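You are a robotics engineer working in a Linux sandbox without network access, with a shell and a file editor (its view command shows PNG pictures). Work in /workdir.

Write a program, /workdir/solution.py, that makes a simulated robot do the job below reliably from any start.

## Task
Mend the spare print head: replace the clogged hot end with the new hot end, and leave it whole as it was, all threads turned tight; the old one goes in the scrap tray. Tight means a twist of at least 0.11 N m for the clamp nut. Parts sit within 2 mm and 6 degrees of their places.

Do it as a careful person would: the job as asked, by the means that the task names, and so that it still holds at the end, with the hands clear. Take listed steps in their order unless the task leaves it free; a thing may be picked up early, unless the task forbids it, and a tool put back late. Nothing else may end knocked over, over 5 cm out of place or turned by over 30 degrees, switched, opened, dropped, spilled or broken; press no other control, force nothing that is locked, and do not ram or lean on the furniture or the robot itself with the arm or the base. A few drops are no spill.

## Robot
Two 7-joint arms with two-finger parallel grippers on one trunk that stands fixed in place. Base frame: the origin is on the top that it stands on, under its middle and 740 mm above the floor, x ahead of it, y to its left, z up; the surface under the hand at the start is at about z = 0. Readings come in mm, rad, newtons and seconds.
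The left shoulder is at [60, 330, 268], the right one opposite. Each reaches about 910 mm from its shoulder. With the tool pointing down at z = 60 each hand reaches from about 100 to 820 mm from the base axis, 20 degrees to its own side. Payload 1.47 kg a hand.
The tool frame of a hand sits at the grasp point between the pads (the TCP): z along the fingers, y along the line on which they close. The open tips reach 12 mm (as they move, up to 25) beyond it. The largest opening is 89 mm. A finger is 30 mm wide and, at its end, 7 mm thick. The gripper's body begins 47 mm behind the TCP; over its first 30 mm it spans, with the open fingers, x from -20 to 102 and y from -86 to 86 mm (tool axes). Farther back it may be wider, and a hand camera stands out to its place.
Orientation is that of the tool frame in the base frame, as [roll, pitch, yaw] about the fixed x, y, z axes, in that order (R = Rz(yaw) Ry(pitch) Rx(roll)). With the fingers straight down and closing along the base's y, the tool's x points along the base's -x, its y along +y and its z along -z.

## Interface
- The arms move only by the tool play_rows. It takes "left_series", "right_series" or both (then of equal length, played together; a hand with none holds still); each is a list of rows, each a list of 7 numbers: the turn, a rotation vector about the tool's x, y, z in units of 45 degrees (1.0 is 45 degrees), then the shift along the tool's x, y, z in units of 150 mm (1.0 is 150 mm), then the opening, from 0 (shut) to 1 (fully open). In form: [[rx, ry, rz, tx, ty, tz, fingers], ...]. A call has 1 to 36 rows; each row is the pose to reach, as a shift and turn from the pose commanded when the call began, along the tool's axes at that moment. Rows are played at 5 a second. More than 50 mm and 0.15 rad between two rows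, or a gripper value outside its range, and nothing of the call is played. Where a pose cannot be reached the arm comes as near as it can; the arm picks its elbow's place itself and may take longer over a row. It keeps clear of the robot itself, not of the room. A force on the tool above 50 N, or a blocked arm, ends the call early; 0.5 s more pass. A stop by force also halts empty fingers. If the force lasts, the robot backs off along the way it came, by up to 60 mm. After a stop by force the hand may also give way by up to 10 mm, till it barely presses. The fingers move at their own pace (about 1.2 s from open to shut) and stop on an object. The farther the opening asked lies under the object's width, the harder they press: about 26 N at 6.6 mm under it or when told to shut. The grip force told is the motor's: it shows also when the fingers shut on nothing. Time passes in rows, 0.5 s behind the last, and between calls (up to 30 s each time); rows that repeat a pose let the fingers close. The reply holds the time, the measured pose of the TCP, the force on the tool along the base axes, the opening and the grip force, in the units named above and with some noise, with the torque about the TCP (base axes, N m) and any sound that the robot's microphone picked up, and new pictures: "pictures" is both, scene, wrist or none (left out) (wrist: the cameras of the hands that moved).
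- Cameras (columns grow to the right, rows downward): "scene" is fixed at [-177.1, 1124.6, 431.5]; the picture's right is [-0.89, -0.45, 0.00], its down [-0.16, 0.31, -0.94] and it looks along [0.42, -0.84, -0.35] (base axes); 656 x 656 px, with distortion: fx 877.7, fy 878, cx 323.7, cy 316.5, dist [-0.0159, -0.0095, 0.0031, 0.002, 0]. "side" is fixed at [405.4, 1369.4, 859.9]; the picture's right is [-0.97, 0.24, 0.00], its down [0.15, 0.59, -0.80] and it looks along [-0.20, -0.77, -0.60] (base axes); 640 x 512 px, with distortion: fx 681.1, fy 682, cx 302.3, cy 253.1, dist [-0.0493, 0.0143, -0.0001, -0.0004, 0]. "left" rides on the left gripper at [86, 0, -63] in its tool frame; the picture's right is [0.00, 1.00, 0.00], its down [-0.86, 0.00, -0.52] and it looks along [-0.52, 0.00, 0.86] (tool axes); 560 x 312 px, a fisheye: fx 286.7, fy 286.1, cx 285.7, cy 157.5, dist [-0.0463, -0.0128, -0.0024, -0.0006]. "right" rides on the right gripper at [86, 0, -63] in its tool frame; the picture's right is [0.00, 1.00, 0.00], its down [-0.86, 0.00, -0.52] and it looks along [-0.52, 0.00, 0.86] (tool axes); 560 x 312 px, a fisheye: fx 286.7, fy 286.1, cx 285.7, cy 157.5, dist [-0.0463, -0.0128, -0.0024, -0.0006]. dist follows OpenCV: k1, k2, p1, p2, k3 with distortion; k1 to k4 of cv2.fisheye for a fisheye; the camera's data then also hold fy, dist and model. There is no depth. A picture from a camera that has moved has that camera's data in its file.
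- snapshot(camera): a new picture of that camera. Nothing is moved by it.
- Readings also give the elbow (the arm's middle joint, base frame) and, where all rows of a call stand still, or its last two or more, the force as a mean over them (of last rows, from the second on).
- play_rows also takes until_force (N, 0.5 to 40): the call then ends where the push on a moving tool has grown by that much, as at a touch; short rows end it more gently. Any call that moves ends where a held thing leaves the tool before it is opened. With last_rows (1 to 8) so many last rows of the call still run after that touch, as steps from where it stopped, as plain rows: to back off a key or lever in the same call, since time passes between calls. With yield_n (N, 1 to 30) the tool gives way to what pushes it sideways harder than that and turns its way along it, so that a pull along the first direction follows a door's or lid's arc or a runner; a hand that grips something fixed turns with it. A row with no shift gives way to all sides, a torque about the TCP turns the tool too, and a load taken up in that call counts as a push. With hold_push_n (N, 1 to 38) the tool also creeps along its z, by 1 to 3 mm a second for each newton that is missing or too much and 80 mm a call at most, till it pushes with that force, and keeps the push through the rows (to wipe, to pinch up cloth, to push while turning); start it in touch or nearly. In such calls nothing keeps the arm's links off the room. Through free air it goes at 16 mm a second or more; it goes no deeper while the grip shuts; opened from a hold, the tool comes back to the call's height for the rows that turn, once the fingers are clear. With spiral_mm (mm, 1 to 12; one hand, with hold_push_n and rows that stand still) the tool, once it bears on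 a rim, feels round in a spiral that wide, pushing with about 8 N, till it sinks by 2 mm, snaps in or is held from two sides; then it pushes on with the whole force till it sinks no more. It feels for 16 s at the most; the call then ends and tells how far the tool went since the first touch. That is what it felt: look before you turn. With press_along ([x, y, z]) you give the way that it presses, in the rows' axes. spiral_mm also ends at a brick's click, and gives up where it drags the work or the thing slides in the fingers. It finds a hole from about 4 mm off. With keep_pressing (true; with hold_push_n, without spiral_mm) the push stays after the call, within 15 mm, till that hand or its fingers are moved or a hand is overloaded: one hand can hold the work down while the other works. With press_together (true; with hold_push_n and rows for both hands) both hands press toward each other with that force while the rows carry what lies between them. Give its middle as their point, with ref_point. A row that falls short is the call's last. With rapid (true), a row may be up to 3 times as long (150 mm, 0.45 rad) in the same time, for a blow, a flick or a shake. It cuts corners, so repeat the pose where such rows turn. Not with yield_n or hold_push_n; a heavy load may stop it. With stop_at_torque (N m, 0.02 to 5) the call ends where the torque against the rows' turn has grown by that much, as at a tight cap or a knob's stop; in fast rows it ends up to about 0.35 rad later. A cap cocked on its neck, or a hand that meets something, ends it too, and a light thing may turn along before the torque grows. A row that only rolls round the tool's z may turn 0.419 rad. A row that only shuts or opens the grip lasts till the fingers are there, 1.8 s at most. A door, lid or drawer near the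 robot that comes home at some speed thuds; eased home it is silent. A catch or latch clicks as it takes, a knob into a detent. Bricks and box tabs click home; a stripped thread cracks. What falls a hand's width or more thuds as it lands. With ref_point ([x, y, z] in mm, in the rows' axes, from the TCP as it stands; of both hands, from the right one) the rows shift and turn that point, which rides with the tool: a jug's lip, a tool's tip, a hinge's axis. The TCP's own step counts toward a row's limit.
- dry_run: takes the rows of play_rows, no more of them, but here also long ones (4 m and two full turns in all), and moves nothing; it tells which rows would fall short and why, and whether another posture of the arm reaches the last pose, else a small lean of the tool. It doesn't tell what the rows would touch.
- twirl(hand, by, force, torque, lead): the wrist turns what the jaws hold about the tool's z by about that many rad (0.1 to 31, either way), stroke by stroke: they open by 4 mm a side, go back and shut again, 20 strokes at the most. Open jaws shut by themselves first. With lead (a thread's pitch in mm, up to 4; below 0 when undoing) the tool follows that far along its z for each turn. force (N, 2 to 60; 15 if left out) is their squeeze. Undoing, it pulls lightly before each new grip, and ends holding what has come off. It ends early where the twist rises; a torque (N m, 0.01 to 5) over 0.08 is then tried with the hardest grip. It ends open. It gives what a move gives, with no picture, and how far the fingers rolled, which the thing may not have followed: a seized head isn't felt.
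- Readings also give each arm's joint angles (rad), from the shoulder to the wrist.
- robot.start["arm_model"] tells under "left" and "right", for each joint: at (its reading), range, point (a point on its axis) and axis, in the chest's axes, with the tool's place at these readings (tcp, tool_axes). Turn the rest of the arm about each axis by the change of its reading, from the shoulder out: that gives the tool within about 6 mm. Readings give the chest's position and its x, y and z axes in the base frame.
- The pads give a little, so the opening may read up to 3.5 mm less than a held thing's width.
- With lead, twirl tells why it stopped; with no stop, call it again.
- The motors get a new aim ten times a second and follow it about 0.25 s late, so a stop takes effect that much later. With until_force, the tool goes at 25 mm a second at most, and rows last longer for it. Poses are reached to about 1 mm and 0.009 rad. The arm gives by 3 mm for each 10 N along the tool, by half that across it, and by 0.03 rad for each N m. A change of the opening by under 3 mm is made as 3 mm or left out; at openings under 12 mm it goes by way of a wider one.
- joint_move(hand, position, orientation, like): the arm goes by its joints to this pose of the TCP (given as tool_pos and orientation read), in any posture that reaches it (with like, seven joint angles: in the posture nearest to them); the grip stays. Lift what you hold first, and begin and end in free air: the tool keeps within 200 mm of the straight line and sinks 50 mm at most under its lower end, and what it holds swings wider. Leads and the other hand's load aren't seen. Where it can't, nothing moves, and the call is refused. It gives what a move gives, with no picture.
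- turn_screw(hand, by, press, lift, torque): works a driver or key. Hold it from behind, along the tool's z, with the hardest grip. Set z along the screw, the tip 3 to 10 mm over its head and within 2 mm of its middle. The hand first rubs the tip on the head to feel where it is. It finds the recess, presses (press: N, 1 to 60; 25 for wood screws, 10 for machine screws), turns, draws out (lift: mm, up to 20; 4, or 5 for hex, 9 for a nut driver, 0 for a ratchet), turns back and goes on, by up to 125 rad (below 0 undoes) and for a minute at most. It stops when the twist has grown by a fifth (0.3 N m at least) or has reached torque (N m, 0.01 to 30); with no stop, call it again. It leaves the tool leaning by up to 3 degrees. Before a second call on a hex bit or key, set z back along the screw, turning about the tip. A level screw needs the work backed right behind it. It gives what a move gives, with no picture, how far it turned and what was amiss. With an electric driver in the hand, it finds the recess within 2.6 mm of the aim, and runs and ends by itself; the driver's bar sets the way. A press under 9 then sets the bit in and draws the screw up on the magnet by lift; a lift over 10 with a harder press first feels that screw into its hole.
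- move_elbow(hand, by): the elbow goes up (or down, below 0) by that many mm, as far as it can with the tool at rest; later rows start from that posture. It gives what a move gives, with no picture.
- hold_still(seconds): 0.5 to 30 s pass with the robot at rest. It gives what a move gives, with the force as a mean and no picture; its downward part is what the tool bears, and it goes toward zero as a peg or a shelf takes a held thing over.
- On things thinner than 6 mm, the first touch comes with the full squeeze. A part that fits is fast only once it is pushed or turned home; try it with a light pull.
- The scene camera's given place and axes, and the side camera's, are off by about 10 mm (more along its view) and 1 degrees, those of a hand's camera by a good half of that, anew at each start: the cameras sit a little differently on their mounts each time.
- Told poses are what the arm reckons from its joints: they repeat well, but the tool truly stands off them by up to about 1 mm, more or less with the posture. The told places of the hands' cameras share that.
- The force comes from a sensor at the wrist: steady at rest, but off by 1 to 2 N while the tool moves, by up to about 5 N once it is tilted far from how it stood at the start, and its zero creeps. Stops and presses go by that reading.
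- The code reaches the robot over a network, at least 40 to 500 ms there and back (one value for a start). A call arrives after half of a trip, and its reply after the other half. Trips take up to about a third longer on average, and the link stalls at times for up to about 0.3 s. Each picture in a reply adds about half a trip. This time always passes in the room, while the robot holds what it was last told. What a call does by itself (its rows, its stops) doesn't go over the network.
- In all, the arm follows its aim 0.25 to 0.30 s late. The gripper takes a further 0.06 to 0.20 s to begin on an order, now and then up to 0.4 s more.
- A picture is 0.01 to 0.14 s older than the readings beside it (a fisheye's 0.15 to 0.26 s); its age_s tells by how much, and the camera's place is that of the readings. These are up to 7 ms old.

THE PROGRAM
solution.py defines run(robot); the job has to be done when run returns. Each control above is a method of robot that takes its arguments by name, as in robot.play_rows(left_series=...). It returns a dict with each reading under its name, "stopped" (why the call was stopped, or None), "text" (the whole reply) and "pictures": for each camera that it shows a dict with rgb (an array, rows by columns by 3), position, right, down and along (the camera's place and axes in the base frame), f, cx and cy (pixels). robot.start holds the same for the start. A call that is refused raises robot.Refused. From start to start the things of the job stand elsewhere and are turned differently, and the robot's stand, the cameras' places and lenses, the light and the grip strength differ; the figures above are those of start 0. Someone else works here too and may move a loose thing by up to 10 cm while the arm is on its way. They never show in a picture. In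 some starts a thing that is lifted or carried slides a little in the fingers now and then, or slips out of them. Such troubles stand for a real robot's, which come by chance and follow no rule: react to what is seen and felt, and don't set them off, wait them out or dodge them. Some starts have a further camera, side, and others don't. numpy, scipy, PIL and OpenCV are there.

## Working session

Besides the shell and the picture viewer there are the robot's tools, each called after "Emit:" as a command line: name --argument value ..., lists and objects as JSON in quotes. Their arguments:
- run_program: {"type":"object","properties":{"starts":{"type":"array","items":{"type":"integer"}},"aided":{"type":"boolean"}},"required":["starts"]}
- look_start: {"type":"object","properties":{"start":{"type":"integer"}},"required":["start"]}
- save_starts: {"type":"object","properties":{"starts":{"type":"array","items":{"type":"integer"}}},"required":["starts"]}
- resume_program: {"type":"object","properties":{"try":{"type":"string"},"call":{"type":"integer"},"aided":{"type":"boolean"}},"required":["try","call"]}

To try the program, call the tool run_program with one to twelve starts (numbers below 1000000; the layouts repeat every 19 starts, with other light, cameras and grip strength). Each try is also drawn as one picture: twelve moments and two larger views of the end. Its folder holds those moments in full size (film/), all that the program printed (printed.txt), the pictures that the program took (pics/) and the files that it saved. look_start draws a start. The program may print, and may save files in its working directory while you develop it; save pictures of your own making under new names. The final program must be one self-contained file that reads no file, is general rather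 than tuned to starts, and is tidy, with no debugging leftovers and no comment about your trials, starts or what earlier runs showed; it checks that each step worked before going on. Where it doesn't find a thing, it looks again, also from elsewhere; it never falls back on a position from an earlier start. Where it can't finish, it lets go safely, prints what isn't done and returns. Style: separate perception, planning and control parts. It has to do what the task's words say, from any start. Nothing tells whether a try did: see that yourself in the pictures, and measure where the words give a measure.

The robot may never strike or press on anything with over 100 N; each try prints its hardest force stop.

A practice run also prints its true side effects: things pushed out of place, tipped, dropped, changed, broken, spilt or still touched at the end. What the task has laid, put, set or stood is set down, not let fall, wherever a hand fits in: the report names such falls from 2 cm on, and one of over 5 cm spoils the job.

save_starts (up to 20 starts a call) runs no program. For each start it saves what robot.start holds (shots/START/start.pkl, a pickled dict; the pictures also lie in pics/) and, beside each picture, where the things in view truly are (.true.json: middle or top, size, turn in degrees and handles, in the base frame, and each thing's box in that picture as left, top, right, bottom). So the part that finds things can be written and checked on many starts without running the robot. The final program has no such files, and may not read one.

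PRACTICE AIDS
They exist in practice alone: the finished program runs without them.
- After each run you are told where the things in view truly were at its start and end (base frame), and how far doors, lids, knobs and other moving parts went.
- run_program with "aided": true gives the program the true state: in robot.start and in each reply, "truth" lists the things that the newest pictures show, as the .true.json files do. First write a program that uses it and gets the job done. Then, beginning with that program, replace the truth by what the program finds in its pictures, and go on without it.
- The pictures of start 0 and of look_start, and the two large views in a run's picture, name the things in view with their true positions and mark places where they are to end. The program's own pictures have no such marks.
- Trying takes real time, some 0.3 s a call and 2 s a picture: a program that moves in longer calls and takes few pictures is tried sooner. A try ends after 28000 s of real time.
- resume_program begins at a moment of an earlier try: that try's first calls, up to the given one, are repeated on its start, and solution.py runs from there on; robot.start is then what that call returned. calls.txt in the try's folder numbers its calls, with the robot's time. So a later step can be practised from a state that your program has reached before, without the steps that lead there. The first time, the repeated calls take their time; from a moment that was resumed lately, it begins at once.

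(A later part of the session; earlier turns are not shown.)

```bash
cd /workdir; cat src/b4_find.py src/b5_things.py src/b2_fit.py
```

```text
class Kind:
    """A kind of thing: its shape, its paints (the first leads) and the size of the blot that it makes in a picture.

    It stands with its frame at a height over the bench, looks the same so often in a full turn (symmetry),
    and may be round about one of its axes (axle).
    """

    def __init__(self, model, paints, blot, height=0, symmetry=1, axle=None):
        self.model, self.paints, self.blot, self.height, self.symmetry = model, paints, blot, height, symmetry
        self.centre = model.corners.mean(0)
        self.spins = [shift()] if axle is None else [turn(angle, axle) for angle in compass(24)]

    def likeness(self, picture, at, reach=0):
        """How well the paints match, up to 1, at the best place within reach (pixels) of a pose; and that pose."""
        corner, masks = self.model.draw(picture, at)
        size = np.array(next(iter(masks.values())).shape[::-1])
        if size.max() > 700:
            return 0.0, at
        response = np.zeros((2 * reach + 1, 2 * reach + 1), np.float32)
        for paint, weight in self.paints.items():
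            inside = masks[paint]
            around = (cv2.dilate(inside.astype(np.uint8), np.ones((9, 9))) > 0) & ~inside
            template = (inside / (inside.sum() + 1) - around / (around.sum() + 1)).astype(np.float32)
            move = np.c_[np.eye(2), reach - corner]
            window = cv2.warpAffine(picture.paints[paint], move, tuple((size + 2 * reach).tolist()))
            response += weight / 2 * cv2.matchTemplate(window, template, cv2.TM_CCORR)
        _, score, _, best = cv2.minMaxLoc(response)
        middle = apply(at, self.centre)
        moved = picture.on_level(picture.pixels(middle) + best - reach, middle[2])
        return score, pose(moved - middle) @ at

    def candidates(self, picture, allowed):
        """Scores and poses of what may be this thing standing on the bench, at points that are allowed."""
        height = self.height + self.centre[2]
        rows, columns = np.indices((300, 300)) - 150
        cell = (picture.eye[2, 3] - height) / 100
        grid = np.dstack([picture.eye[0, 3] + cell * rows, picture.eye[1, 3] + cell * columns, 0 * rows + height])
        paint = picture.sample(np.maximum(picture.paints[next(iter(self.paints))], 0), grid)
        blots = ndimage.gaussian_filter(paint, self.blot / cell) - ndimage.gaussian_filter(paint, 2.5 * self.blot / cell)
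        peaks = (blots > 0.12) & (blots == ndimage.maximum_filter(blots, int(4 * self.blot / cell) + 3))
        seeds = grid[peaks][np.argsort(-blots[peaks])]
        found = []
        for seed in seeds[allowed(seeds, picture)][:8]:
            reach = int(35 * picture.camera.focal[0] / norm(seed - picture.eye[:3, 3]))
            _, at = likeliest(self.likeness(picture, flat(*seed, yaw) @ shift(*-self.centre), reach)
                              for yaw in np.arange(0, 2 * np.pi / self.symmetry, np.pi / 12))
            found.append(self.refined(picture, at))
        return found

    def turned(self, at, R):
        """A pose turned about the thing's middle."""
        middle = apply(at, self.centre)
        return pose(middle - R @ middle, R) @ at

    def refined(self, picture, at):
        """The best match within a few pixels and degrees of a pose."""
        return likeliest(self.likeness(picture, self.turned(at, R), 5) for R in rot(2, np.arange(-3, 4) * 0.05))

    def triangulated(self, pictures, at, reach):
        """The match that several pictures agree on, within reach (pixels) of a pose."""
        middle, weight, pull = apply(at, self.centre), 0.01 * np.eye(3), np.zeros(3)
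        for picture in pictures:
            score, seen = self.likeness(picture, at, reach)
            ray = apply(seen, self.centre) - picture.eye[:3, 3]
            across = score ** 2 * (np.eye(3) - np.outer(ray, ray) / (ray @ ray))
            weight, pull = weight + across, pull + across @ (picture.eye[:3, 3] - middle)
        at = pose(np.linalg.solve(weight, pull)) @ at
        return np.mean([self.likeness(picture, at, 1)[0] for picture in pictures]), at

    def any_way_up(self, pictures, guess):
        """The poses near a guess, turned any way, that match several pictures best."""
        _, guess = self.triangulated(pictures, guess, 50)
        turns = [np.eye(3), *Rotation.random(200 if len(self.spins) > 1 else 900, 0).as_matrix()]
        matches = [self.triangulated(pictures, self.turned(guess, R), 24) for R in turns]
        for count, step in ((12, 0.25), (10, 0.16), (8, 0.1), (6, 0.06)):
            nudges = [np.eye(3)] + [rot(axis, way * step) for axis in range(3) for way in (1, -1)]
            matches = [likeliest(self.triangulated(pictures, self.turned(at, R), 6) for R in nudges)
                       for _, at in sorted(matches, key=lambda match: -match[0])[:count]]
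        return [at for _, at in matches]

    def nearest(self, at, other):
        """The shift and turn from one pose to another, leaving out a spin that makes no odds."""
        return min((untwist(inv(at) @ other @ spin) for spin in self.spins), key=lambda gap: norm(gap[3:]))


def likeliest(matches):
    return max(matches, key=lambda match: match[0])


HEADS = Kind(HEAD, {'blue': 0.45, 'red': 0.35, 'black': 0.2}, 12)
TRAYS = Kind(TRAY, {'red': 1.0}, 35, symmetry=2)
HOT_ENDS = Kind(HOT_END, {'metal': 0.7, 'blue': 0.3}, 9, height=10.8, axle=0)
SHROUDS = Kind(SHROUD, {'blue': 0.7, 'black': 0.3}, 12)
NUTS = Kind(NUT, {'red': 1.0}, 7, symmetry=360, axle=2)


def bounds(at, corners):
    """The box round these corners of a thing at a pose: its frame and its half sizes."""
    low, high = np.min(corners, axis=0), np.max(corners, axis=0)
    return at @ pose((low + high) / 2), (high - low) / 2


def beside(box, points):
    """How far points lie to the side of an upright box."""
    frame, half = box
    return norm(np.maximum(abs(apply(inv(frame), points)[..., :2]) - half[:2], 0), axis=-1)


class Thing:
    """A thing of the job, and where it is believed to be."""

    def __init__(self, name, kind):
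        self.name, self.kind = name, kind
        self.at = None
        self.upright = True         # whether it stands on the bench as it should

    def box(self):
        return bounds(self.at, self.model.corners)

    @property
    def model(self):
        return self.kind.model

    @property
    def middle(self):
        return apply(self.at, self.kind.centre)

    def spot(self, picture, allowed, screens=()):
        """Look for the upright thing in a close picture, at its place or near it. Gives the sighting, or None."""
        kind, sure = self.kind, picture.camera.calibrated
        matches = [kind.refined(picture, kind.likeness(picture, shift(z=z) @ self.at, 35)[1])
                   for z in ((0,) if sure else (-14, 0, 14))]
        if likeliest(matches)[0] < 0.65:
            matches += kind.candidates(picture, lambda points, picture: allowed(points, picture) & (
                norm(points[:, :2] - self.middle[:2], axis=1) < 140))
        spread, reaches = (((4, 4, 0.5, 0.3 if kind is HOT_ENDS else 0.005, 0.005, 0.1), (6, 4, 3, 2, 1.5)) if sure else
                           ((8, 8, 10, 0.02, 0.02, 0.1), (12, 10, 8, 6, 4, 3, 2, 1.5)))
        guesses = [at for score, at in sorted(matches, key=lambda match: -match[0]) if score > 0.5]
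        if guesses and norm((guesses[0] - self.at)[:3, 3]) < 15:
            guesses.append(self.at)
        best = clearest(Sighting(self.model, picture, at, spread, reaches, screens) for at in guesses)
        if best is None or best.support < 0.33:
            return None
        yaw = yaw_of(self.at) + wrap((yaw_of(best.pose) - yaw_of(self.at)) * kind.symmetry) / kind.symmetry
        self.at = flat(*best.pose[:2, 3], kind.height, yaw)
        return best


class Part(Thing):
    """A part of the print head: its seat there, the grip in which it is taken out and put in, and its holds."""

    def __init__(self, name, kind, seat, grip, holds, seated=True):
        super().__init__(name, kind)
        self.seat, self.grip, self.seated = seat, grip @ DOWN, seated
        self.holds, self.hold = holds, holds[0]
        self.held = None            # its pose in the tool frame while a hand holds it
        self.makeshift = False      # whether it is held in some other grip
        self.body = HEAT_SINK if kind is HOT_ENDS else kind.model       # what looks the same however it is rolled

    def study(self, pictures, head, screens):
        """Work out from several close pictures how the part lies, whichever way up. Tells whether it is there."""
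        kind, seat = self.kind, head @ self.seat

        def fitted(at):
            for spread, reaches in (((3, 3, 3, 0.15, 0.15, 0.15), (6, 4, 3, 2)), ((0.5, 0.5, 0.5, 0.03, 0.03, 0.03), (2, 1.5))):
                sightings = [Sighting(self.body, picture, at, spread, reaches, screens) for picture in pictures]
                at = fuse(sightings, at, spread)
            return np.mean([s.support + kind.likeness(s.picture, at)[0] for s in sightings]) / 2, at

        guesses = kind.any_way_up(pictures, self.at)
        if norm(self.middle - apply(seat, kind.centre)) < 70:
            guesses += [seat, shift(z=5) @ seat]
        score, at = likeliest(map(fitted, guesses))
        if score < 0.45:
            return False
        standing = flat(*at[:2, 3], kind.height, yaw_of(at))
        off_bench, off_seat = kind.nearest(standing, at), kind.nearest(seat, at)
        self.upright = abs(off_bench[2]) < 3 and norm(off_bench[3:]) < 0.22
        self.seated = norm(off_seat[:2]) < 2 and abs(off_seat[2]) < 8 and norm(off_seat[3:]) < (0.06 if kind is SHROUDS else 0.22)
        self.at = seat if self.seated else standing if self.upright else at
        return True

    def spheres(self):
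        """The held part as spheres in the tool frame."""
        corners = self.model.corners[ConvexHull(self.model.corners).vertices]
        corners = corners[np.unique((corners / 8).round(), axis=0, return_index=True)[1]]
        return np.c_[apply(self.held, corners), np.full(len(corners), 3)]

    def carrier(self, place):
        """The tool pose that has the held part at a place."""
        return place @ inv(self.held)

    def measure_held(self, picture):
        """Where the part sits between the fingers, which it may have slid down in. Tells whether the picture bears that out."""
        gripped = picture.tool @ inv(self.grip)
        spread = (0.1, 0.3, 3, 0.005, 0.003, 0.01) if self.kind is HOT_ENDS else (0.3, 0.3, 3, 0.005, 0.02, 0.01)
        best = clearest(Sighting(self.body, picture, gripped @ shift(z=z), spread, (6, 4, 3, 2, 1.5)) for z in (0, 4, -4, -8, -12))
        if best.support < 0.45:
            best = clearest([best] + [Sighting(self.body, picture, picture.tool @ shift(x, 0, z + 18) @ turn(pitch, 1) @ shift(z=-18)
                                               @ inv(self.grip), (2, 1, 3, 0.02, 0.1, 0.05), (8, 5, 3, 2, 1.5))
                                      for x, z, pitch in itertools.product((0, -5, 5), (0, 6), (0, -0.25, 0.25))])
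        if best.support > 0.38:
            self.held = inv(picture.tool) @ best.pose
        return best.support > 0.38

    def misfit(self, picture, head, screens):
        """How far the part lies off its seat, as a shift and a turn; None if it isn't seen there."""
        seat = head @ self.seat
        spread = {NUTS: (0.2, 0.2, 3, 0.02, 0.02, 0.001), HOT_ENDS: (0.3, 0.5, 3, 0.001, 0.02, 0.01),
                  SHROUDS: (1, 1, 3, 0.05, 0.05, 0.05)}[self.kind]
        best = clearest(Sighting(self.body, picture, seat @ shift(z=z), spread, screens=screens) for z in (0, 3, 6))
        return untwist(inv(seat) @ best.pose) if best.support > 0.4 else None


def heater_roll(picture, at):
    """How far the heater block of a hot end is turned about its axis; it looks the same after half a turn."""
    def fit(roll):
        return Sighting(HEATER, picture, at @ turn(roll, 0), (1, 0.3, 0.5, 0.1, 0.003, 0.003), (3, 2, 1.5), [(HEAT_SINK, at)])

    def roll_of(sighting):
        return wrap(2 * untwist(inv(at) @ sighting.pose)[3]) / 2

    best = max(map(fit, np.arange(-9, 9) * np.pi / 18), key=lambda s: s.support - 0.06 * abs(roll_of(s)))
    return roll_of(fit(roll_of(fit(roll_of(best)))))


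def blurred(information, spread):
    """What is left of the information about a pose when a further error comes on top."""
    return information @ inv(np.eye(6) + np.diag(np.square(spread)) @ information)


class Sighting:
    """A thing's pose in one picture, from fitting its edges to the picture's."""
    FLOOR = (0.15, 0.15, 0.15, 0.003, 0.003, 0.002)     # what no fit does better than

    def __init__(self, model, picture, guess, spread, reaches=(5, 3.5, 2.5, 2, 1.5), screens=()):
        """spread is the likely error of the guess, as shifts and turns in the thing's frame; screens may hide it."""
        self.model, self.picture = model, picture
        self.seen = expected = inv(picture.eye) @ guess         # the pose in the camera's frame
        self.screens = [(fingers(round(picture.opening), 0), picture.tool), *screens]
        prior = np.diag(np.array(spread) ** -2.0)
        self.information, self.support, self.count = np.zeros((6, 6)), 0.0, 0
        for reach in reaches:
            points, normals, targets, weights = self.match(reach)
            if len(points) < 15:
                return
            for _ in range(4):
                gaps = ((self.project(points) - targets) * normals).sum(-1)
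                moved = [((self.project(apply(twist(step), points)) - targets) * normals).sum(-1) for step in 1e-4 * np.eye(6)]
                J = (np.array(moved) - gaps) / 1e-4
                trust = weights / (1 + (gaps / (0.3 * reach)) ** 2) ** 2
                self.information = (J * trust) @ J.T
                pull = (J * trust) @ gaps + prior @ untwist(inv(expected) @ self.seen)
                self.seen = self.seen @ twist(-np.linalg.solve(self.information + prior, pull))
        self.support = float(np.mean(weights * (abs(gaps) < 0.8)))      # the share of edges that the picture bears out
        self.information, self.count = blurred(self.information, self.FLOOR), len(points)

    @property
    def pose(self):
        return self.picture.eye @ self.seen

    def project(self, points):
        return self.picture.camera.pixels(apply(self.seen, points))

    def match(self, reach):
        """For each visible edge point: its normal in the picture, and the best edge within reach along it."""
        picture, placed = self.picture, self.pose
        shown = self.model.visible_edges(inv(self.seen)[:3, 3])
        for screen, at in self.screens:
            shown = shown[~screen.hides(apply(inv(at), picture.eye[:3, 3]), apply(inv(at) @ placed, self.model.edges[shown, 0]))]
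        pixels = self.project(self.model.edges[shown, 0])
        inside = ((pixels > 6) & (pixels < np.array(picture.rgb.shape[1::-1]) - 7)).all(-1)
        shown, pixels = shown[inside], pixels[inside]
        points, directions, first, second = np.moveaxis(self.model.edges[shown], 1, 0)
        if not len(points):
            return points, pixels, pixels, np.zeros(0)
        along = self.project(points + 0.1 * directions) - pixels
        spacing = norm(along, axis=-1) / 0.1
        along /= 0.1 * spacing[:, None]
        normals = along[:, ::-1] * (1, -1)
        normals *= np.sign(((self.project(points + 0.1 * (first + second)) - pixels) * normals).sum(-1))[:, None]

        offsets = np.arange(-reach - 1, reach + 1.1, 0.5)
        grid = (pixels[:, None] + offsets[:, None] * normals[:, None]).astype(np.float32)
        profile = np.mean([cv2.remap(picture.rgb, grid + np.float32(k * along[:, None]), None, cv2.INTER_CUBIC)
                           for k in (-1.2, 0, 1.2)], axis=0)
        change = (profile[:, :-2] - profile[:, 2:]) / (profile.mean((1, 2))[:, None, None] + 25)
        strength = norm(change, axis=-1)
        for paint, colour in (('blue', (-1.6, 0, 1)), ('red', (1, -1, -0.3))):
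            own = self.model.edge_paints[shown] == paint
            strength[own] *= np.clip(0.35 + (change[own] @ colour) / (strength[own] + 1e-6), 0.35, 1.3)
        offsets = offsets[1:-1]
        peaks = (strength[:, 1:-1] >= strength[:, :-2]) & (strength[:, 1:-1] > strength[:, 2:])
        best = 1 + (peaks * np.sqrt(strength[:, 1:-1]) * np.exp(-0.5 * (offsets[1:-1] / reach) ** 2)).argmax(1)
        a, b, c = (strength[np.arange(len(best)), best + k] for k in (-1, 0, 1))
        found = offsets[best] + 0.25 * np.clip((a - c) / np.minimum(a - 2 * b + c, -1e-6), -1, 1)
        weights = peaks.any(1) * np.clip((b - 0.06) / 0.12, 0, 1)
        return points, normals, pixels + found[:, None] * normals, weights


def clearest(sightings):
    return max(sightings, key=lambda sighting: sighting.support, default=None)


def fuse(sightings, guess, spread, calibrate=None):
    """The pose that fits several sightings. The mount of the camera to calibrate is fitted too."""
    prior = np.r_[spread, Camera.MOUNT_ERROR if calibrate else np.full(6, 1e-6)] ** -2.0

    def misfit(s, v):
        return untwist(inv(s.picture.eye @ twist(v[6:]) @ s.seen) @ guess @ twist(v[:6]))

    v = np.zeros(12)
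    for step in range(6):
        H, pull = np.diag(prior), prior * v
        for s in sightings:
            gap = misfit(s, v)
            J = np.array([misfit(s, v + d) - gap for d in 1e-4 * np.eye(12)]) / 1e-4
            sure = s.information if calibrate or s.picture.camera.calibrated else blurred(s.information, Camera.MOUNT_ERROR)
            trust = 1 / (1 + gap @ sure @ gap / 40) if step > 1 else 1
            H += trust * J @ sure @ J.T
            pull += trust * J @ sure @ gap
        v -= np.linalg.solve(H, pull)
    if calibrate:
        calibrate.mount = calibrate.mount @ twist(v[6:])
    return guess @ twist(v[:6])
```

```bash
cd /workdir; cat src/c1_scene.py src/d0_arm.py; cat dev/hook.py; cat dev/hot.py; ls runs
```

```text
def raised(T, by):
    return shift(z=by) @ T


def above(T, hand=np.zeros((1, 4))):
    """The pose over T at which the hand and its load are clear of all that is low."""
    lowest = (apply(T, hand[:, :3])[:, 2] - hand[:, 3]).min()
    return raised(T, max(0.0, Scene.HOVER - T[2, 3], Scene.LOW + 10 - lowest))


class Hold:
    """A way to hold a part: the fingers close along the y axis of line, and their tips reach depth beyond it."""

    def __init__(self, model, line, width, opening, depth):
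        self.model, self.line, self.width, self.opening, self.depth = model, line, width, opening, depth
        self.hand = hand_spheres(width)
        self.tipped = pose(R=rot(1, compass(36)) @ line[:3, :3].T)      # the part on the bench, tipped about the line
        self.tipped[:, 2, 3] = -(self.tipped[:, 2, :3] @ model.corners.T).min(1)

    def handy(self, tools):
        """Which tool poses lean no more than an arm can manage, and keep the fingers off the bench."""
        lowest = (tools[:, 2, :3] @ self.hand[:, :3].T + tools[:, 2, 3:] - self.hand[:, 3]).min(1)
        return (tilt_of(tools) < 0.8) & (abs(tools[:, 2, 1]) < 0.5) & (lowest > 1.5)

    def stances(self, grip):
        """Costs and poses for setting the part down in a grip. The more upright, the better: let go, it settles."""
        tools = self.tipped @ grip
        costs = 20 * np.arccos(np.clip(self.tipped[:, 2, 2], -1, 1)) + 3 * tilt_of(tools) ** 2
        return sorted(itertools.compress(zip(costs, self.tipped), self.handy(tools)), key=lambda stance: stance[0])

    def grips(self):
        """The grips in which the part can be set down again: the costs of that, and the tool poses in its frame."""
        costs, grips, tip = [], [], tip_reach(self.width)
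        for pitch, yaw, aside in itertools.product(compass(36), compass(2), range(-9, 10, 3)):
            grip = self.line @ turn(pitch, 1) @ turn(yaw) @ shift(aside, 0, self.depth - tip)
            pad = apply(grip, [(x, self.width / 2, tip - z) for x in (-15, -7, 0, 7, 15) for z in (0, 7, 14)])
            stances = self.stances(grip)
            if stances and all(solid.depth(pad).max() < 0.5 for solid in self.model.solids):
                costs.append(stances[0][0] + abs(aside) / 3)
                grips.append(grip)
        return np.array(costs), np.array(grips)

    def ways(self, part):
        """Ways to take the part as it lies: the cost, a spin of the part that makes no odds, and the grip."""
        kind, ways = part.kind, []
        if self is part.holds[0] and (part.seated or part.upright):
            if kind is HOT_ENDS and not part.seated:
                ways += [(10 * abs(a), turn(a, 0) @ shift(z=8 * abs(a)), part.grip) for a in (0, 0.12, -0.12, 0.22, -0.22)]
            else:
                ways += [(0, spin, part.grip) for spin in (kind.spins[::2] if kind is NUTS else [shift()])]
        for spin in [] if part.seated else kind.spins[:12]:
            costs, grips = self.grips
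            tools = part.at @ spin @ grips
            costs = 30 + costs + 3 * tilt_of(tools) ** 2 + 10 * abs(tools[:, 2, 1])
            ways += [(costs[k], spin, grips[k]) for k in np.flatnonzero(self.handy(tools))]
        return sorted(ways, key=lambda way: way[0])


NUT_HOLDS = Hold(NUT, shift(z=17.6), 21, 31, 3.5), Hold(NUT, shift(z=3), 10, 24, 3)
SHROUD_HOLDS = Hold(SHROUD, shift(-10, 0, 16), 44, 58, 10), Hold(SHROUD, flat(-2, 0, 24, np.pi / 2), 66, 80, 10)
HOT_END_HOLDS = Hold(HOT_END, shift(), 22, 34, 3.5),


class Scene:
    """The bench and the things on it, and the choice of poses and places among them."""
    LOW = 85.0          # nothing on the bench but the leaflets is taller than this
    HOVER = 140.0
    STEEP = np.arctan2(0.517, 0.856)       # the lean of the tool that makes its camera look straight down

    def __init__(self, robot_spheres, shoulders):
        self.bench, self.shoulders = BenchMap(robot_spheres), shoulders
        self.outline, self.leaflets = self.bench.outline(), None
        self.head, self.tray = Thing('print head', HEADS), Thing('scrap tray', TRAYS)
        self.nut = Part('clamp nut', NUTS, NUT_SEAT, shift(z=38.5), NUT_HOLDS)
        self.shroud = Part('fan shroud', SHROUDS, SHROUD_SEAT, shift(-14, 0, 37), SHROUD_HOLDS)
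        self.old = Part('clogged hot end', HOT_ENDS, HOT_END_SEAT, shift(z=19.5), HOT_END_HOLDS)
        self.new = Part('new hot end', HOT_ENDS, HOT_END_SEAT, shift(z=19.5), HOT_END_HOLDS, seated=False)
        self.parts = [self.nut, self.shroud, self.old, self.new]
        self.random = np.random.default_rng(0)

    def place_head(self, at):
        self.head.at = at
        for part in self.parts:
            if part.seated:
                part.at = at @ part.seat

    def head_model(self, but=None):
        """The head with the parts that are on it now."""
        return joined((CARRIAGE, shift()), *[(p.model, p.seat) for p in self.parts if p.seated and p is not but])

    def head_kind(self):
        paints = HEADS.paints if self.nut.seated else SHROUDS.paints if self.shroud.seated else {'black': 1.0}
        return Kind(self.head_model(), paints, HEADS.blot)

    def standing(self, but=None):
        """The loose things whose places on the bench are known."""
        loose = [part for part in self.parts if not part.seated and part.held is None]
        return [thing for thing in [self.tray, *loose] if thing is not but and thing.at is not None]

    def filter_for(self, thing):
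        """Tells which points of a picture could be this thing: on the bench, and not part of something else."""
        def allowed(points, picture):
            free = (points[:, :2] @ self.outline[:, :2].T + self.outline[:, 2]).max(-1) < 0
            free &= norm(points[:, :2], axis=1) > 50
            for leaflet in self.leaflets:
                free &= ~LEAFLET.hides(apply(inv(leaflet), picture.eye[:3, 3]), apply(inv(leaflet), points))
            boxes = [other.box() for other in self.standing(thing) if other is not self.tray or thing is self.nut]
            if thing is not self.head and thing.upright and self.head.at is not None:
                boxes += self.head_boxes()
            for box in boxes:
                free &= beside(box, points) > 4
            return free
        return allowed

    def candidates(self, thing, pictures):
        """Where the thing may be, the likeliest place first."""
        matches = [match for picture in pictures for match in thing.kind.candidates(picture, self.filter_for(thing))]
        matches, places = sorted(matches, key=lambda match: -match[0]), []
        while matches and matches[0][0] > (0.3 if thing.upright else 0.2):
            near = [norm(apply(at - matches[0][1], thing.kind.centre)) < 30 for _, at in matches]
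            scores = [score for (score, _), close in zip(matches, near) if close]
            places.append((scores[0] + 0.1 * sum(scores[1:3]), matches[0][1]))
            matches = [match for match, close in zip(matches, near) if not close]
        return [at for _, at in sorted(places, key=lambda place: -place[0])]

    def head_boxes(self):
        """The pieces of the head as it is now, its two studs, the rail under it and the rail's foot plate."""
        pieces = [solid.corners for solid in CARRIAGE.solids]
        pieces += [apply(part.seat, solid.corners) for part in self.parts if part.seated for solid in part.model.solids]
        pieces += np.array([[(20, -17, 0), (26, 17, 68)], [(-10, -55, 0), (10, 55, 24)], [(-20, -75, 0), (20, 75, 3)]]).tolist()
        return [bounds(self.head.at, [*corners, (*corners[0][:2], 0)]) for corners in pieces]

    def tray_walls(self):
        return [bounds(self.tray.at, [(x * s, y * s, 0), (65 * s, 50 * s, 25)]) for x, y in ((62, -50), (-65, 47)) for s in (1, -1)]

    def obstacles(self, spheres, near=None):
        """For travel, everything low counts as a raised floor. For work near things, the others count one by one."""
        if self.leaflets is None:
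            return Obstacles(275, self.outline, [], spheres)
        boxes = [(leaflet @ LEAN @ shift(33, 0, 153), np.array([37, 214, 157])) for leaflet in self.leaflets]
        boxes += [(leaflet @ shift(140, 0, 80), np.array([57, 214, 80])) for leaflet in self.leaflets]
        if near is None:
            return Obstacles(self.LOW, self.outline, boxes, spheres)
        boxes += [thing.box() for thing in self.standing(self.tray) if thing not in near]
        boxes += [] if self.tray.at is None or self.tray in near else self.tray_walls()
        return Obstacles(-50, self.outline, boxes + ([] if self.head in near else self.head_boxes()), spheres)

    def entries(self, planner, poses, hand, spheres, near):
        """The postures, with their costs, from which an arm can work through these poses."""
        poses, free = waypoints(poses), self.obstacles(spheres)
        gap = (self.obstacles(spheres, near) if len(poses) > 1 else free).clearance(poses, hand).min()
        if gap < -2 or free.clearance(poses[0], hand) < 5:
            return np.zeros((0, 7)), np.zeros(0)
        q, cost = planner.entries(poses, hand, free)
        return q, cost + max(0, 20 - gap) / 5 + max(0, 3 - gap)

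    def plan(self, planner, q, hand, spheres, options, near):
        """The cheapest option that an arm can work through from posture q, and the waypoints to its first pose."""
        goals, costs, owners, best = [], [], [], np.inf
        for index in np.argsort([cost for cost, _ in options], kind='stable'):
            cost, poses = options[index]
            if cost > best or len(goals) >= 40:
                break
            postures, strains = self.entries(planner, poses, hand, spheres, near)
            if len(postures):
                goals.append(postures)
                costs.append(cost + strains)
                owners += [index] * len(postures)
                best = min(best, (costs[-1] + norm((postures - q) * planner.EFFORT, axis=1)).min())
        if not goals:
            raise OutOfReach('no clear posture for the arm')
        way, goal = planner.route(q, np.vstack(goals), np.concatenate(costs), hand, self.obstacles(spheres))
        return owners[goal], way

    def least_cost(self, planner, hand, spheres, options, near):
        """The cost of the first option, from the cheapest on, that an arm could work through."""
        for cost, poses in sorted(options, key=lambda option: option[0]):
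            _, strains = self.entries(planner, poses, hand, spheres, near)
            if len(strains):
                return cost + strains.min()
        return np.inf

    # Each of the following gives options: a cost, and the tool poses to work through.

    def views(self, point, distance, leans=(0, 0.25, 0.5)):
        """Poses from which the camera has a point in the middle of its picture."""
        return [(lean, [flat(*point, yaw) @ DOWN @ turn(lean, 1) @ turn(-self.STEEP, 1) @ shift(z=-distance)
                        @ turn(self.STEEP, 1) @ shift(-86, 0, 63)]) for lean in leans for yaw in compass(12)]

    def rests(self, shoulder):
        """Poses for an idle hand, high up and far from the work."""
        work = np.array([thing.at[:2, 3] for thing in [self.head, *self.standing()]])
        places = shoulder[:2] + [(r * np.cos(a), r * np.sin(a)) for r in (300, 420) for a in compass(12)]
        return [(max(0, 650 - norm(work - place, axis=1).min()) / 40, [flat(*place, 420, yaw) @ DOWN])
                for place in places for yaw in compass(4)]

    def descents(self, part, ways):
        """Ways to come down on a part and take it."""
        return [(cost, [above(T, part.hold.hand), T]) for cost, spin, grip in ways for T in [part.at @ spin @ grip]]

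    def rollings(self, part, roll):
        """Ways to roll a hot end back in its fork: over it, gripping it at a lean, and leaning the other way."""
        options = []
        for span, share in itertools.product((0.44, 0.2), (0.5, 0, 1)):
            by = np.clip(roll, -span, span)
            start, end = (part.at @ turn(by * k, 0) @ shift(z=1.5) @ part.grip for k in (share, share - 1))
            if abs(by) * max(share, 1 - share) < 0.23:
                options.append((10 * abs(roll - by) + abs(share - 0.5), [above(start), start, end]))
        return options

    def strokes(self, tighten):
        """Ways to turn the nut: over it, at the start of a stroke, and at its end."""
        nut = self.head.at @ NUT_SEAT
        return [((2.6 - span) * 2, [above(start), start, start @ turn(span if tighten else -span)])
                for span in (2.6, 2.0, 1.5, 1.0, 0.6) for start in [nut @ turn(yaw) @ self.nut.grip for yaw in compass(18)]]

    def parking(self, part, shunned):
        """Costs and poses of free places near the head for a part to stand."""
        room = ndimage.distance_transform_edt(self.bench.bare)[::5, ::5].ravel() * self.bench.CELL
        points = self.bench.cells[::5, ::5].reshape(-1, 3)
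        for box in [thing.box() for thing in self.standing(part)] + self.head_boxes():
            room = np.minimum(room, beside(box, points))
        for point in shunned:
            room = np.minimum(room, norm(points[:, :2] - point, axis=1))
        spare = room - (32 if part is self.nut else 50)
        cost = norm(points - self.head.at[:3, 3], axis=1) / 70 + np.maximum(0, 25 - spare) / 15 + np.where(spare < 0, np.inf, 0)
        for shoulder in self.shoulders:
            cost += np.maximum(0, 240 - norm(points[:, :2] - shoulder[:2], axis=1)) / 25
        if part is not self.new:
            cost += np.maximum(0, 130 - norm(points - self.new.at[:3, 3], axis=1)) / 25
        places = []
        while len(places) < 30 and np.isfinite(cost.min()):
            places.append((cost.min(), points[cost.argmin()]))
            cost[norm(points - places[-1][1], axis=1) < 35] = np.inf
        stances = [(cost, shift(*-apply(at, part.kind.centre)[:2]) @ at) for cost, at in part.hold.stances(inv(part.held))[:3]]
        return [(a + b + part.makeshift * self.random.uniform(0, 3), flat(*point, yaw) @ stance)
                for a, point in places for b, stance in stances for yaw in compass(8)]

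    def in_tray(self):
        """Costs and poses of places for the old hot end on the tray's floor."""
        return [(abs(x) / 20 + abs(np.sin(yaw)), self.tray.at @ flat(x, 0, 4 + HOT_ENDS.height, yaw))
                for x in (0, -15, 15) for yaw in compass(12)]

    def lookouts(self, around):
        """Points that cover the bench, the nearest to a place first."""
        points, chosen = self.bench.top(), [around]
        points = points[np.argsort(norm(points - around, axis=1))]
        while True:
            points = points[norm(points - chosen[-1], axis=1) > 170]
            if not len(points):
                return chosen
            chosen.append(points[0])


# =============================================================================
# CONTROL
# =============================================================================

class Arm:
    """Moves one arm and keeps its latest readings."""

    def __init__(self, robot, side):
        self.robot, self.side, self.reading = robot, side, robot.start
        self.kin = Kinematics(robot.start, side)
        self.planner = Planner(self.kin)
        self.camera = Camera(robot.start['pictures'][side], self.tool)
        self.aim = self.tool                    # the pose last commanded
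        self.opening = self.width               # the opening last commanded
        self.load = None                        # the part that the hand holds

    def read(self, name):
        return np.array(self.reading[f'{self.side}_{name}'], float)

    @property
    def tool(self):
        return pose(self.read('tool_pos'), Rotation.from_euler('xyz', self.read('orientation')).as_matrix())

    @property
    def q(self):
        return self.read('joint angles')

    @property
    def width(self):
        return float(self.read('grip_width'))

    @property
    def hand(self):
        """The hand as spheres, with its load and with room to let go of it."""
        if self.load:
            return np.vstack([hand_spheres(self.load.hold.opening), self.load.spheres()])
        return hand_spheres(self.width)

    def spheres(self):
        return np.vstack(self.planner.body(self.q, self.hand))

    def note(self, reading, target):
        """Take in the reply to a move. Tells why the move ended early, if it did."""
        self.reading = reading
        gap = untwist(inv(target) @ self.tool)
        early = reading['stopped'] or ('out of reach' if 'out of reach' in reading['text'] else None)
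        self.aim = self.tool if early or norm(gap[:3]) > 6 or norm(gap[3:]) > 0.05 else target
        if self.load and self.width < self.load.hold.width - 6:
            raise Slipped(f'the {self.load.name} slipped out of the fingers')
        return early

    def play(self, poses, **options):
        """Go through these poses, one in each row."""
        grip = min(1.0, self.opening / OPEN)
        rows = [untwist(inv(self.aim) @ T) for T in poses]
        series = [[*map(float, row[3:] / (np.pi / 4)), *map(float, row[:3] / 150), grip] for row in rows]
        return self.note(self.robot.play_rows(**{f'{self.side}_series': series}, **options), poses[-1])

    def line(self, target, step=25.0, angle_step=0.14, **options):
        """Move straight to a pose, by steps of this size in each row."""
        start, way = self.aim, untwist(inv(self.aim) @ target)
        count = int(np.clip(np.ceil(max(norm(way[:3]) / step, norm(way[3:]) / angle_step)), 1, 34))
        early = self.play([start @ twist(way * k / count) for k in range(1, count + 1)] + [target], **options)
        if early and 'until_force' in options and norm(way[:3]) > 1:
            # After a touch the commanded pose lies on the line, as far along as the tool got.
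            self.aim = start @ twist(way * ((inv(start) @ self.tool)[:3, 3] @ way[:3] / (way[:3] @ way[:3])))
        return early

    def rub(self, target):
        """Slide slowly to a place, at whatever height keeps a light push downward."""
        way = (target - self.aim)[:3, 3] * (1, 1, 0)
        shares = np.minimum(1, np.arange(1, 27) * 0.25 / (norm(way) + 0.01))
        self.play([pose(way * share) @ self.aim for share in shares[:max(10, (shares < 1).sum() + 1)]], hold_push_n=3)
        self.aim = raised(self.aim, (self.tool - self.aim)[2, 3] - 0.8)

    def roll(self, target):
        """Get onto the axis of a pose that is near, and roll round it quickly to that pose."""
        angle = untwist(inv(target) @ self.aim)[5]
        return self.play([target @ turn(a) for a in np.linspace(angle, 0, int(abs(angle) / 0.4) + 2)] + [target])

    def fingers(self, opening):
        if opening != self.opening:
            self.opening = opening
            self.play([self.aim] * 2)

    def take(self, part, held, makeshift=False):
        self.load, part.held, part.makeshift, part.seated = part, held, makeshift, False

    def release(self):
        """Open the fingers; the part is believed to stay where they had it."""
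        part, self.load = self.load, None
        if part:
            part.at, part.held = self.tool @ part.held, None
            self.fingers(part.hold.opening)

    def picture(self):
        self.note(self.robot.hold_still(seconds=0.5), self.aim)
        rgb = self.robot.snapshot(camera=self.side)['pictures'][self.side]['rgb']
        return Picture(self.camera, rgb, self.tool, self.width)

    def follow(self, postures):
        """Go through postures by the joints, in steps short enough to keep to the planned way. Tells why not."""
        for goal in postures:
            start = self.q
            for q in np.linspace(start, goal, int(np.ceil(abs(goal - start).max() / 0.5)) + 1)[1:]:
                T = self.kin.tool(q)
                angles = Rotation.from_matrix(T[:3, :3]).as_euler('xyz')
                try:
                    early = self.note(self.robot.joint_move(hand=self.side, position=T[:3, 3].tolist(),
                                                            orientation=angles.tolist(), like=q.tolist()), T)
                except self.robot.Refused as refusal:
                    early = str(refusal)
                if early or abs(self.q - q).max() > 0.7:
                    self.planner.shunned.append(q)
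                    return early or 'it took another posture'
        return None




# ---------------- development instrumentation ----------------
import pickle as _pk, time as _tm, traceback as _tb, sys as _sys
_LOG = []; _PICS = []; _S = {}
def _r(x, n=1):
    if isinstance(x, np.ndarray) and x.shape == (4, 4):
        return '(%.2f %.2f %.2f | %.1f %.1f %.1f)' % (*x[:3, 3], *np.degrees(Rotation.from_matrix(x[:3, :3]).as_euler('xyz')))
    if isinstance(x, np.ndarray) and x.shape == (6,): return str(np.round(x * [1, 1, 1, 57.3, 57.3, 57.3], 2).tolist())
    if isinstance(x, np.ndarray): return str(np.round(x, n).tolist()) if x.size < 10 else '..'
    if isinstance(x, Thing): return x.name.split()[0] + '_' + x.name.split()[-1]
    if isinstance(x, (float, np.floating)): return '%.2f' % x
    if isinstance(x, (list, tuple)): return '[' + ','.join(_r(v) for v in x) + ']' if len(x) < 4 else '[%d]' % len(x)
    if isinstance(x, Sighting): return 'S'
    if isinstance(x, Picture): return 'pic%d' % getattr(x, 'no', -1)
    if isinstance(x, (str, bool, int, np.bool_, np.integer, type(None))): return str(x)[:160]
    return ''
def _log(s): _LOG.append('%s%s' % (' ' * _S.get('d', 0), s))
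def _wrap(cls, name, after=None):
    f = getattr(cls, name)
    def g(self, *a, **k):
        i = len(_LOG); _log('%s %s' % (name, ' '.join(_r(v) for v in a))); _S['d'] = _S.get('d', 0) + 1
        try:
            out = f(self, *a, **k)
            _LOG[i] += ' -> %s %s' % (_r(out), after(self, *a) if after else '')
            return out
        except BaseException as e:
            _LOG[i] += ' !! %r' % e; raise
        finally: _S['d'] -= 1
    setattr(cls, name, g)
for _n in [n for n in vars(Job) if callable(vars(Job)[n]) and not n.startswith('_') and n not in ('steps', 'rise', 'picture', 'can_travel', 'sight_load', 'look_round')]:
    _wrap(Job, _n, {'travel': lambda j, *a: 'q ' + _r(j.arm.q, 2), 'calibrate': lambda j, *a: _r(j.arm.tool * 0 + j.arm.camera.mount),
                    'survey': lambda j: _r(j.scene.leaflets)}.get(_n))
_wrap(Thing, 'spot', lambda t, *a: _r(t.at) + ' sup %.2f' % _S.get('sup', -1))
_wrap(Part, 'study', lambda t, *a: _r(t.at) + ' up %d seat %d score %.2f' % (t.upright, t.seated, _S.get('score', -1)))
_lk = likeliest
def likeliest(m):
    b = _lk(m); _S['score'] = b[0]; return b
__import__('warnings').simplefilter('ignore')
_wrap(Part, 'measure_held', lambda t, *a: _r(untwist(t.grip @ t.held)) + ' sup %.2f' % _S.get('sup', -1))
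_si = Sighting.__init__
def _si2(self, *a, **k): _si(self, *a, **k); _S['sup'] = self.support
Sighting.__init__ = _si2
_pic = Arm.picture
def _pic2(self):
    p = _pic(self); p.no = len(_PICS); job = _S['job']
    _PICS.append(dict(side=self.side, tool=p.tool, width=p.opening, jpg=cv2.imencode('.png', p.rgb.astype(np.uint8))[1], truth=_S.get('truth'), mount=self.camera.mount.copy(),
                      at={t.name: t.at for t in [job.scene.head, job.scene.tray, *job.scene.parts]}, held=self.load.held if self.load else None, call=_S['n']))
    return p
Arm.picture = _pic2
class _Spy:
    def __init__(self, robot): self._r = robot; self.start = robot.start; self.Refused = robot.Refused; _S['n'] = 0
    def __getattr__(self, name):
        def g(**k):
            _S['n'] += 1
            try: r = getattr(self._r, name)(**k)
            except self._r.Refused as e: _log('#%d %s REFUSED %s' % (_S['n'], name, e)); raise
            if 'truth' in r: _S['truth'] = r['truth']
            if name in ('play_rows', 'joint_move'):
                s = k.get('hand') or ('left' if 'left_series' in k else 'right')
                known = ('time', 'left_', 'right_', 'chest')
                extra = [l.replace('the force on the tool changed by as much as was asked', 'force').split('; the commanded')[0] for l in r['text'].split('\n') if not l.startswith(known) and 'joints allow' not in l]
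                if name == 'play_rows' or r['stopped'] or extra:
                    _log('#%d t%.0f %s %s%s yaw %.0f w %.1f F %s Mz %.2f q %s %s' % (_S['n'], r['time'], name[0] + str(len(k.get(s + '_series', ''))), {a[:5]: b for a, b in k.items() if a in ('until_force', 'stop_at_torque')} or '',
                         r[s + '_tool_pos'], np.degrees(r[s + '_orientation'][2]), r[s + '_grip_width'], r[s + '_wrist_force'], r[s + '_moment'][2], _r(np.array(r[s + '_joint angles']), 1), ' '.join(extra)[:300]))
            return r
        return g
_ji = Job.__init__
def _ji2(self, robot): _ji(self, robot); _S['job'] = self
Job.__init__ = _ji2
_run = run
def run(robot):
    t = _tm.time(); c = _tm.process_time()
    try: _run(_Spy(robot))
    except BaseException: _LOG.append(_tb.format_exc()); print(_LOG[-1][-600:])
    finally:
        open('log.txt', 'w').write('\n'.join(_LOG) + '\n')
        _pk.dump(dict(start=dict(robot.start), pics=_PICS, leaflets=_S['job'].scene.leaflets), open('pics.pkl', 'wb'))
        print('calls %d pics %d real %.0f cpu %.0f MB %d' % (_S['n'], len(_PICS), _tm.time() - t, _tm.process_time() - c, __import__('resource').getrusage(0).ru_maxrss // 1024))

_note = Arm.note
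def _note2(self, reading, target):
    try: return _note(self, reading, target)
    finally:
        if _LOG and _LOG[-1].lstrip().startswith('#%d ' % _S['n']) and 'hold' not in _LOG[-1]:
            _LOG[-1] += ' err %s' % _r((self.tool - target)[:3, 3])
Arm.note = _note2
exec(open('/workdir/dev/show.py').read().split("if __name__")[0])
def hot_pics(runs):
    out=[]
    for r in runs:
        P,D=load_run(r)
        for k,p in enumerate(P):
            tr={t['name']:t for t in p.l['truth'] or []}
            at=p.l['at']
            for n in ('new hot end','clogged hot end'):
                if n in tr and p.camera.calibrated:
                    d=norm(np.array(tr[n]['centre'])-p.eye[:3,3])
                    u=p.pixels(np.array(tr[n]['centre'],float))
                    if d<200 and 60<u[0]<500 and 40<u[1]<290: out.append((r,k,p,n,tr[n],d))
    return out
def unwrap(p,T,r,xs,angs):
    X,A=np.meshgrid(xs,angs); pts=apply(T,np.dstack([X,r*np.sin(A),r*np.cos(A)]))
    return cv2.remap(p.rgb,p.pixels(pts).astype(np.float32),None,cv2.INTER_CUBIC)
def load_hot(f='hot'):
    out=[]
    for r,k,q,n,t,d in pickle.load(open(f'/workdir/dev/{f}.pkl','rb')):
        c=Camera.__new__(Camera); c.__dict__=q['cam']; p=Picture(c,q['rgb'],q['tool'],q['opening']); p.l=q['l']; out.append((r,k,p,n,t,d))
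    return out
002_start9
003_start7
004_start15
005_start9
006_start9
007_start9
008_start9
009_start9
021_start1
021_start10
021_start11
021_start13
021_start15
021_start2
021_start3
021_start4
021_start6
021_start7
021_start8
021_start9
022_start39
022_start41
022_start42
022_start44
022_start48
022_start49
022_start50
022_start51
022_start52
022_start54
022_start55
022_start56
024_start57
024_start58
024_start62
024_start65
024_start66
024_start67
024_start68
024_start70
024_start71
024_start72
024_start74
024_start75
025_start76
025_start77
025_start78
025_start81
025_start84
025_start85
025_start86
025_start90
025_start93
025_start94
```

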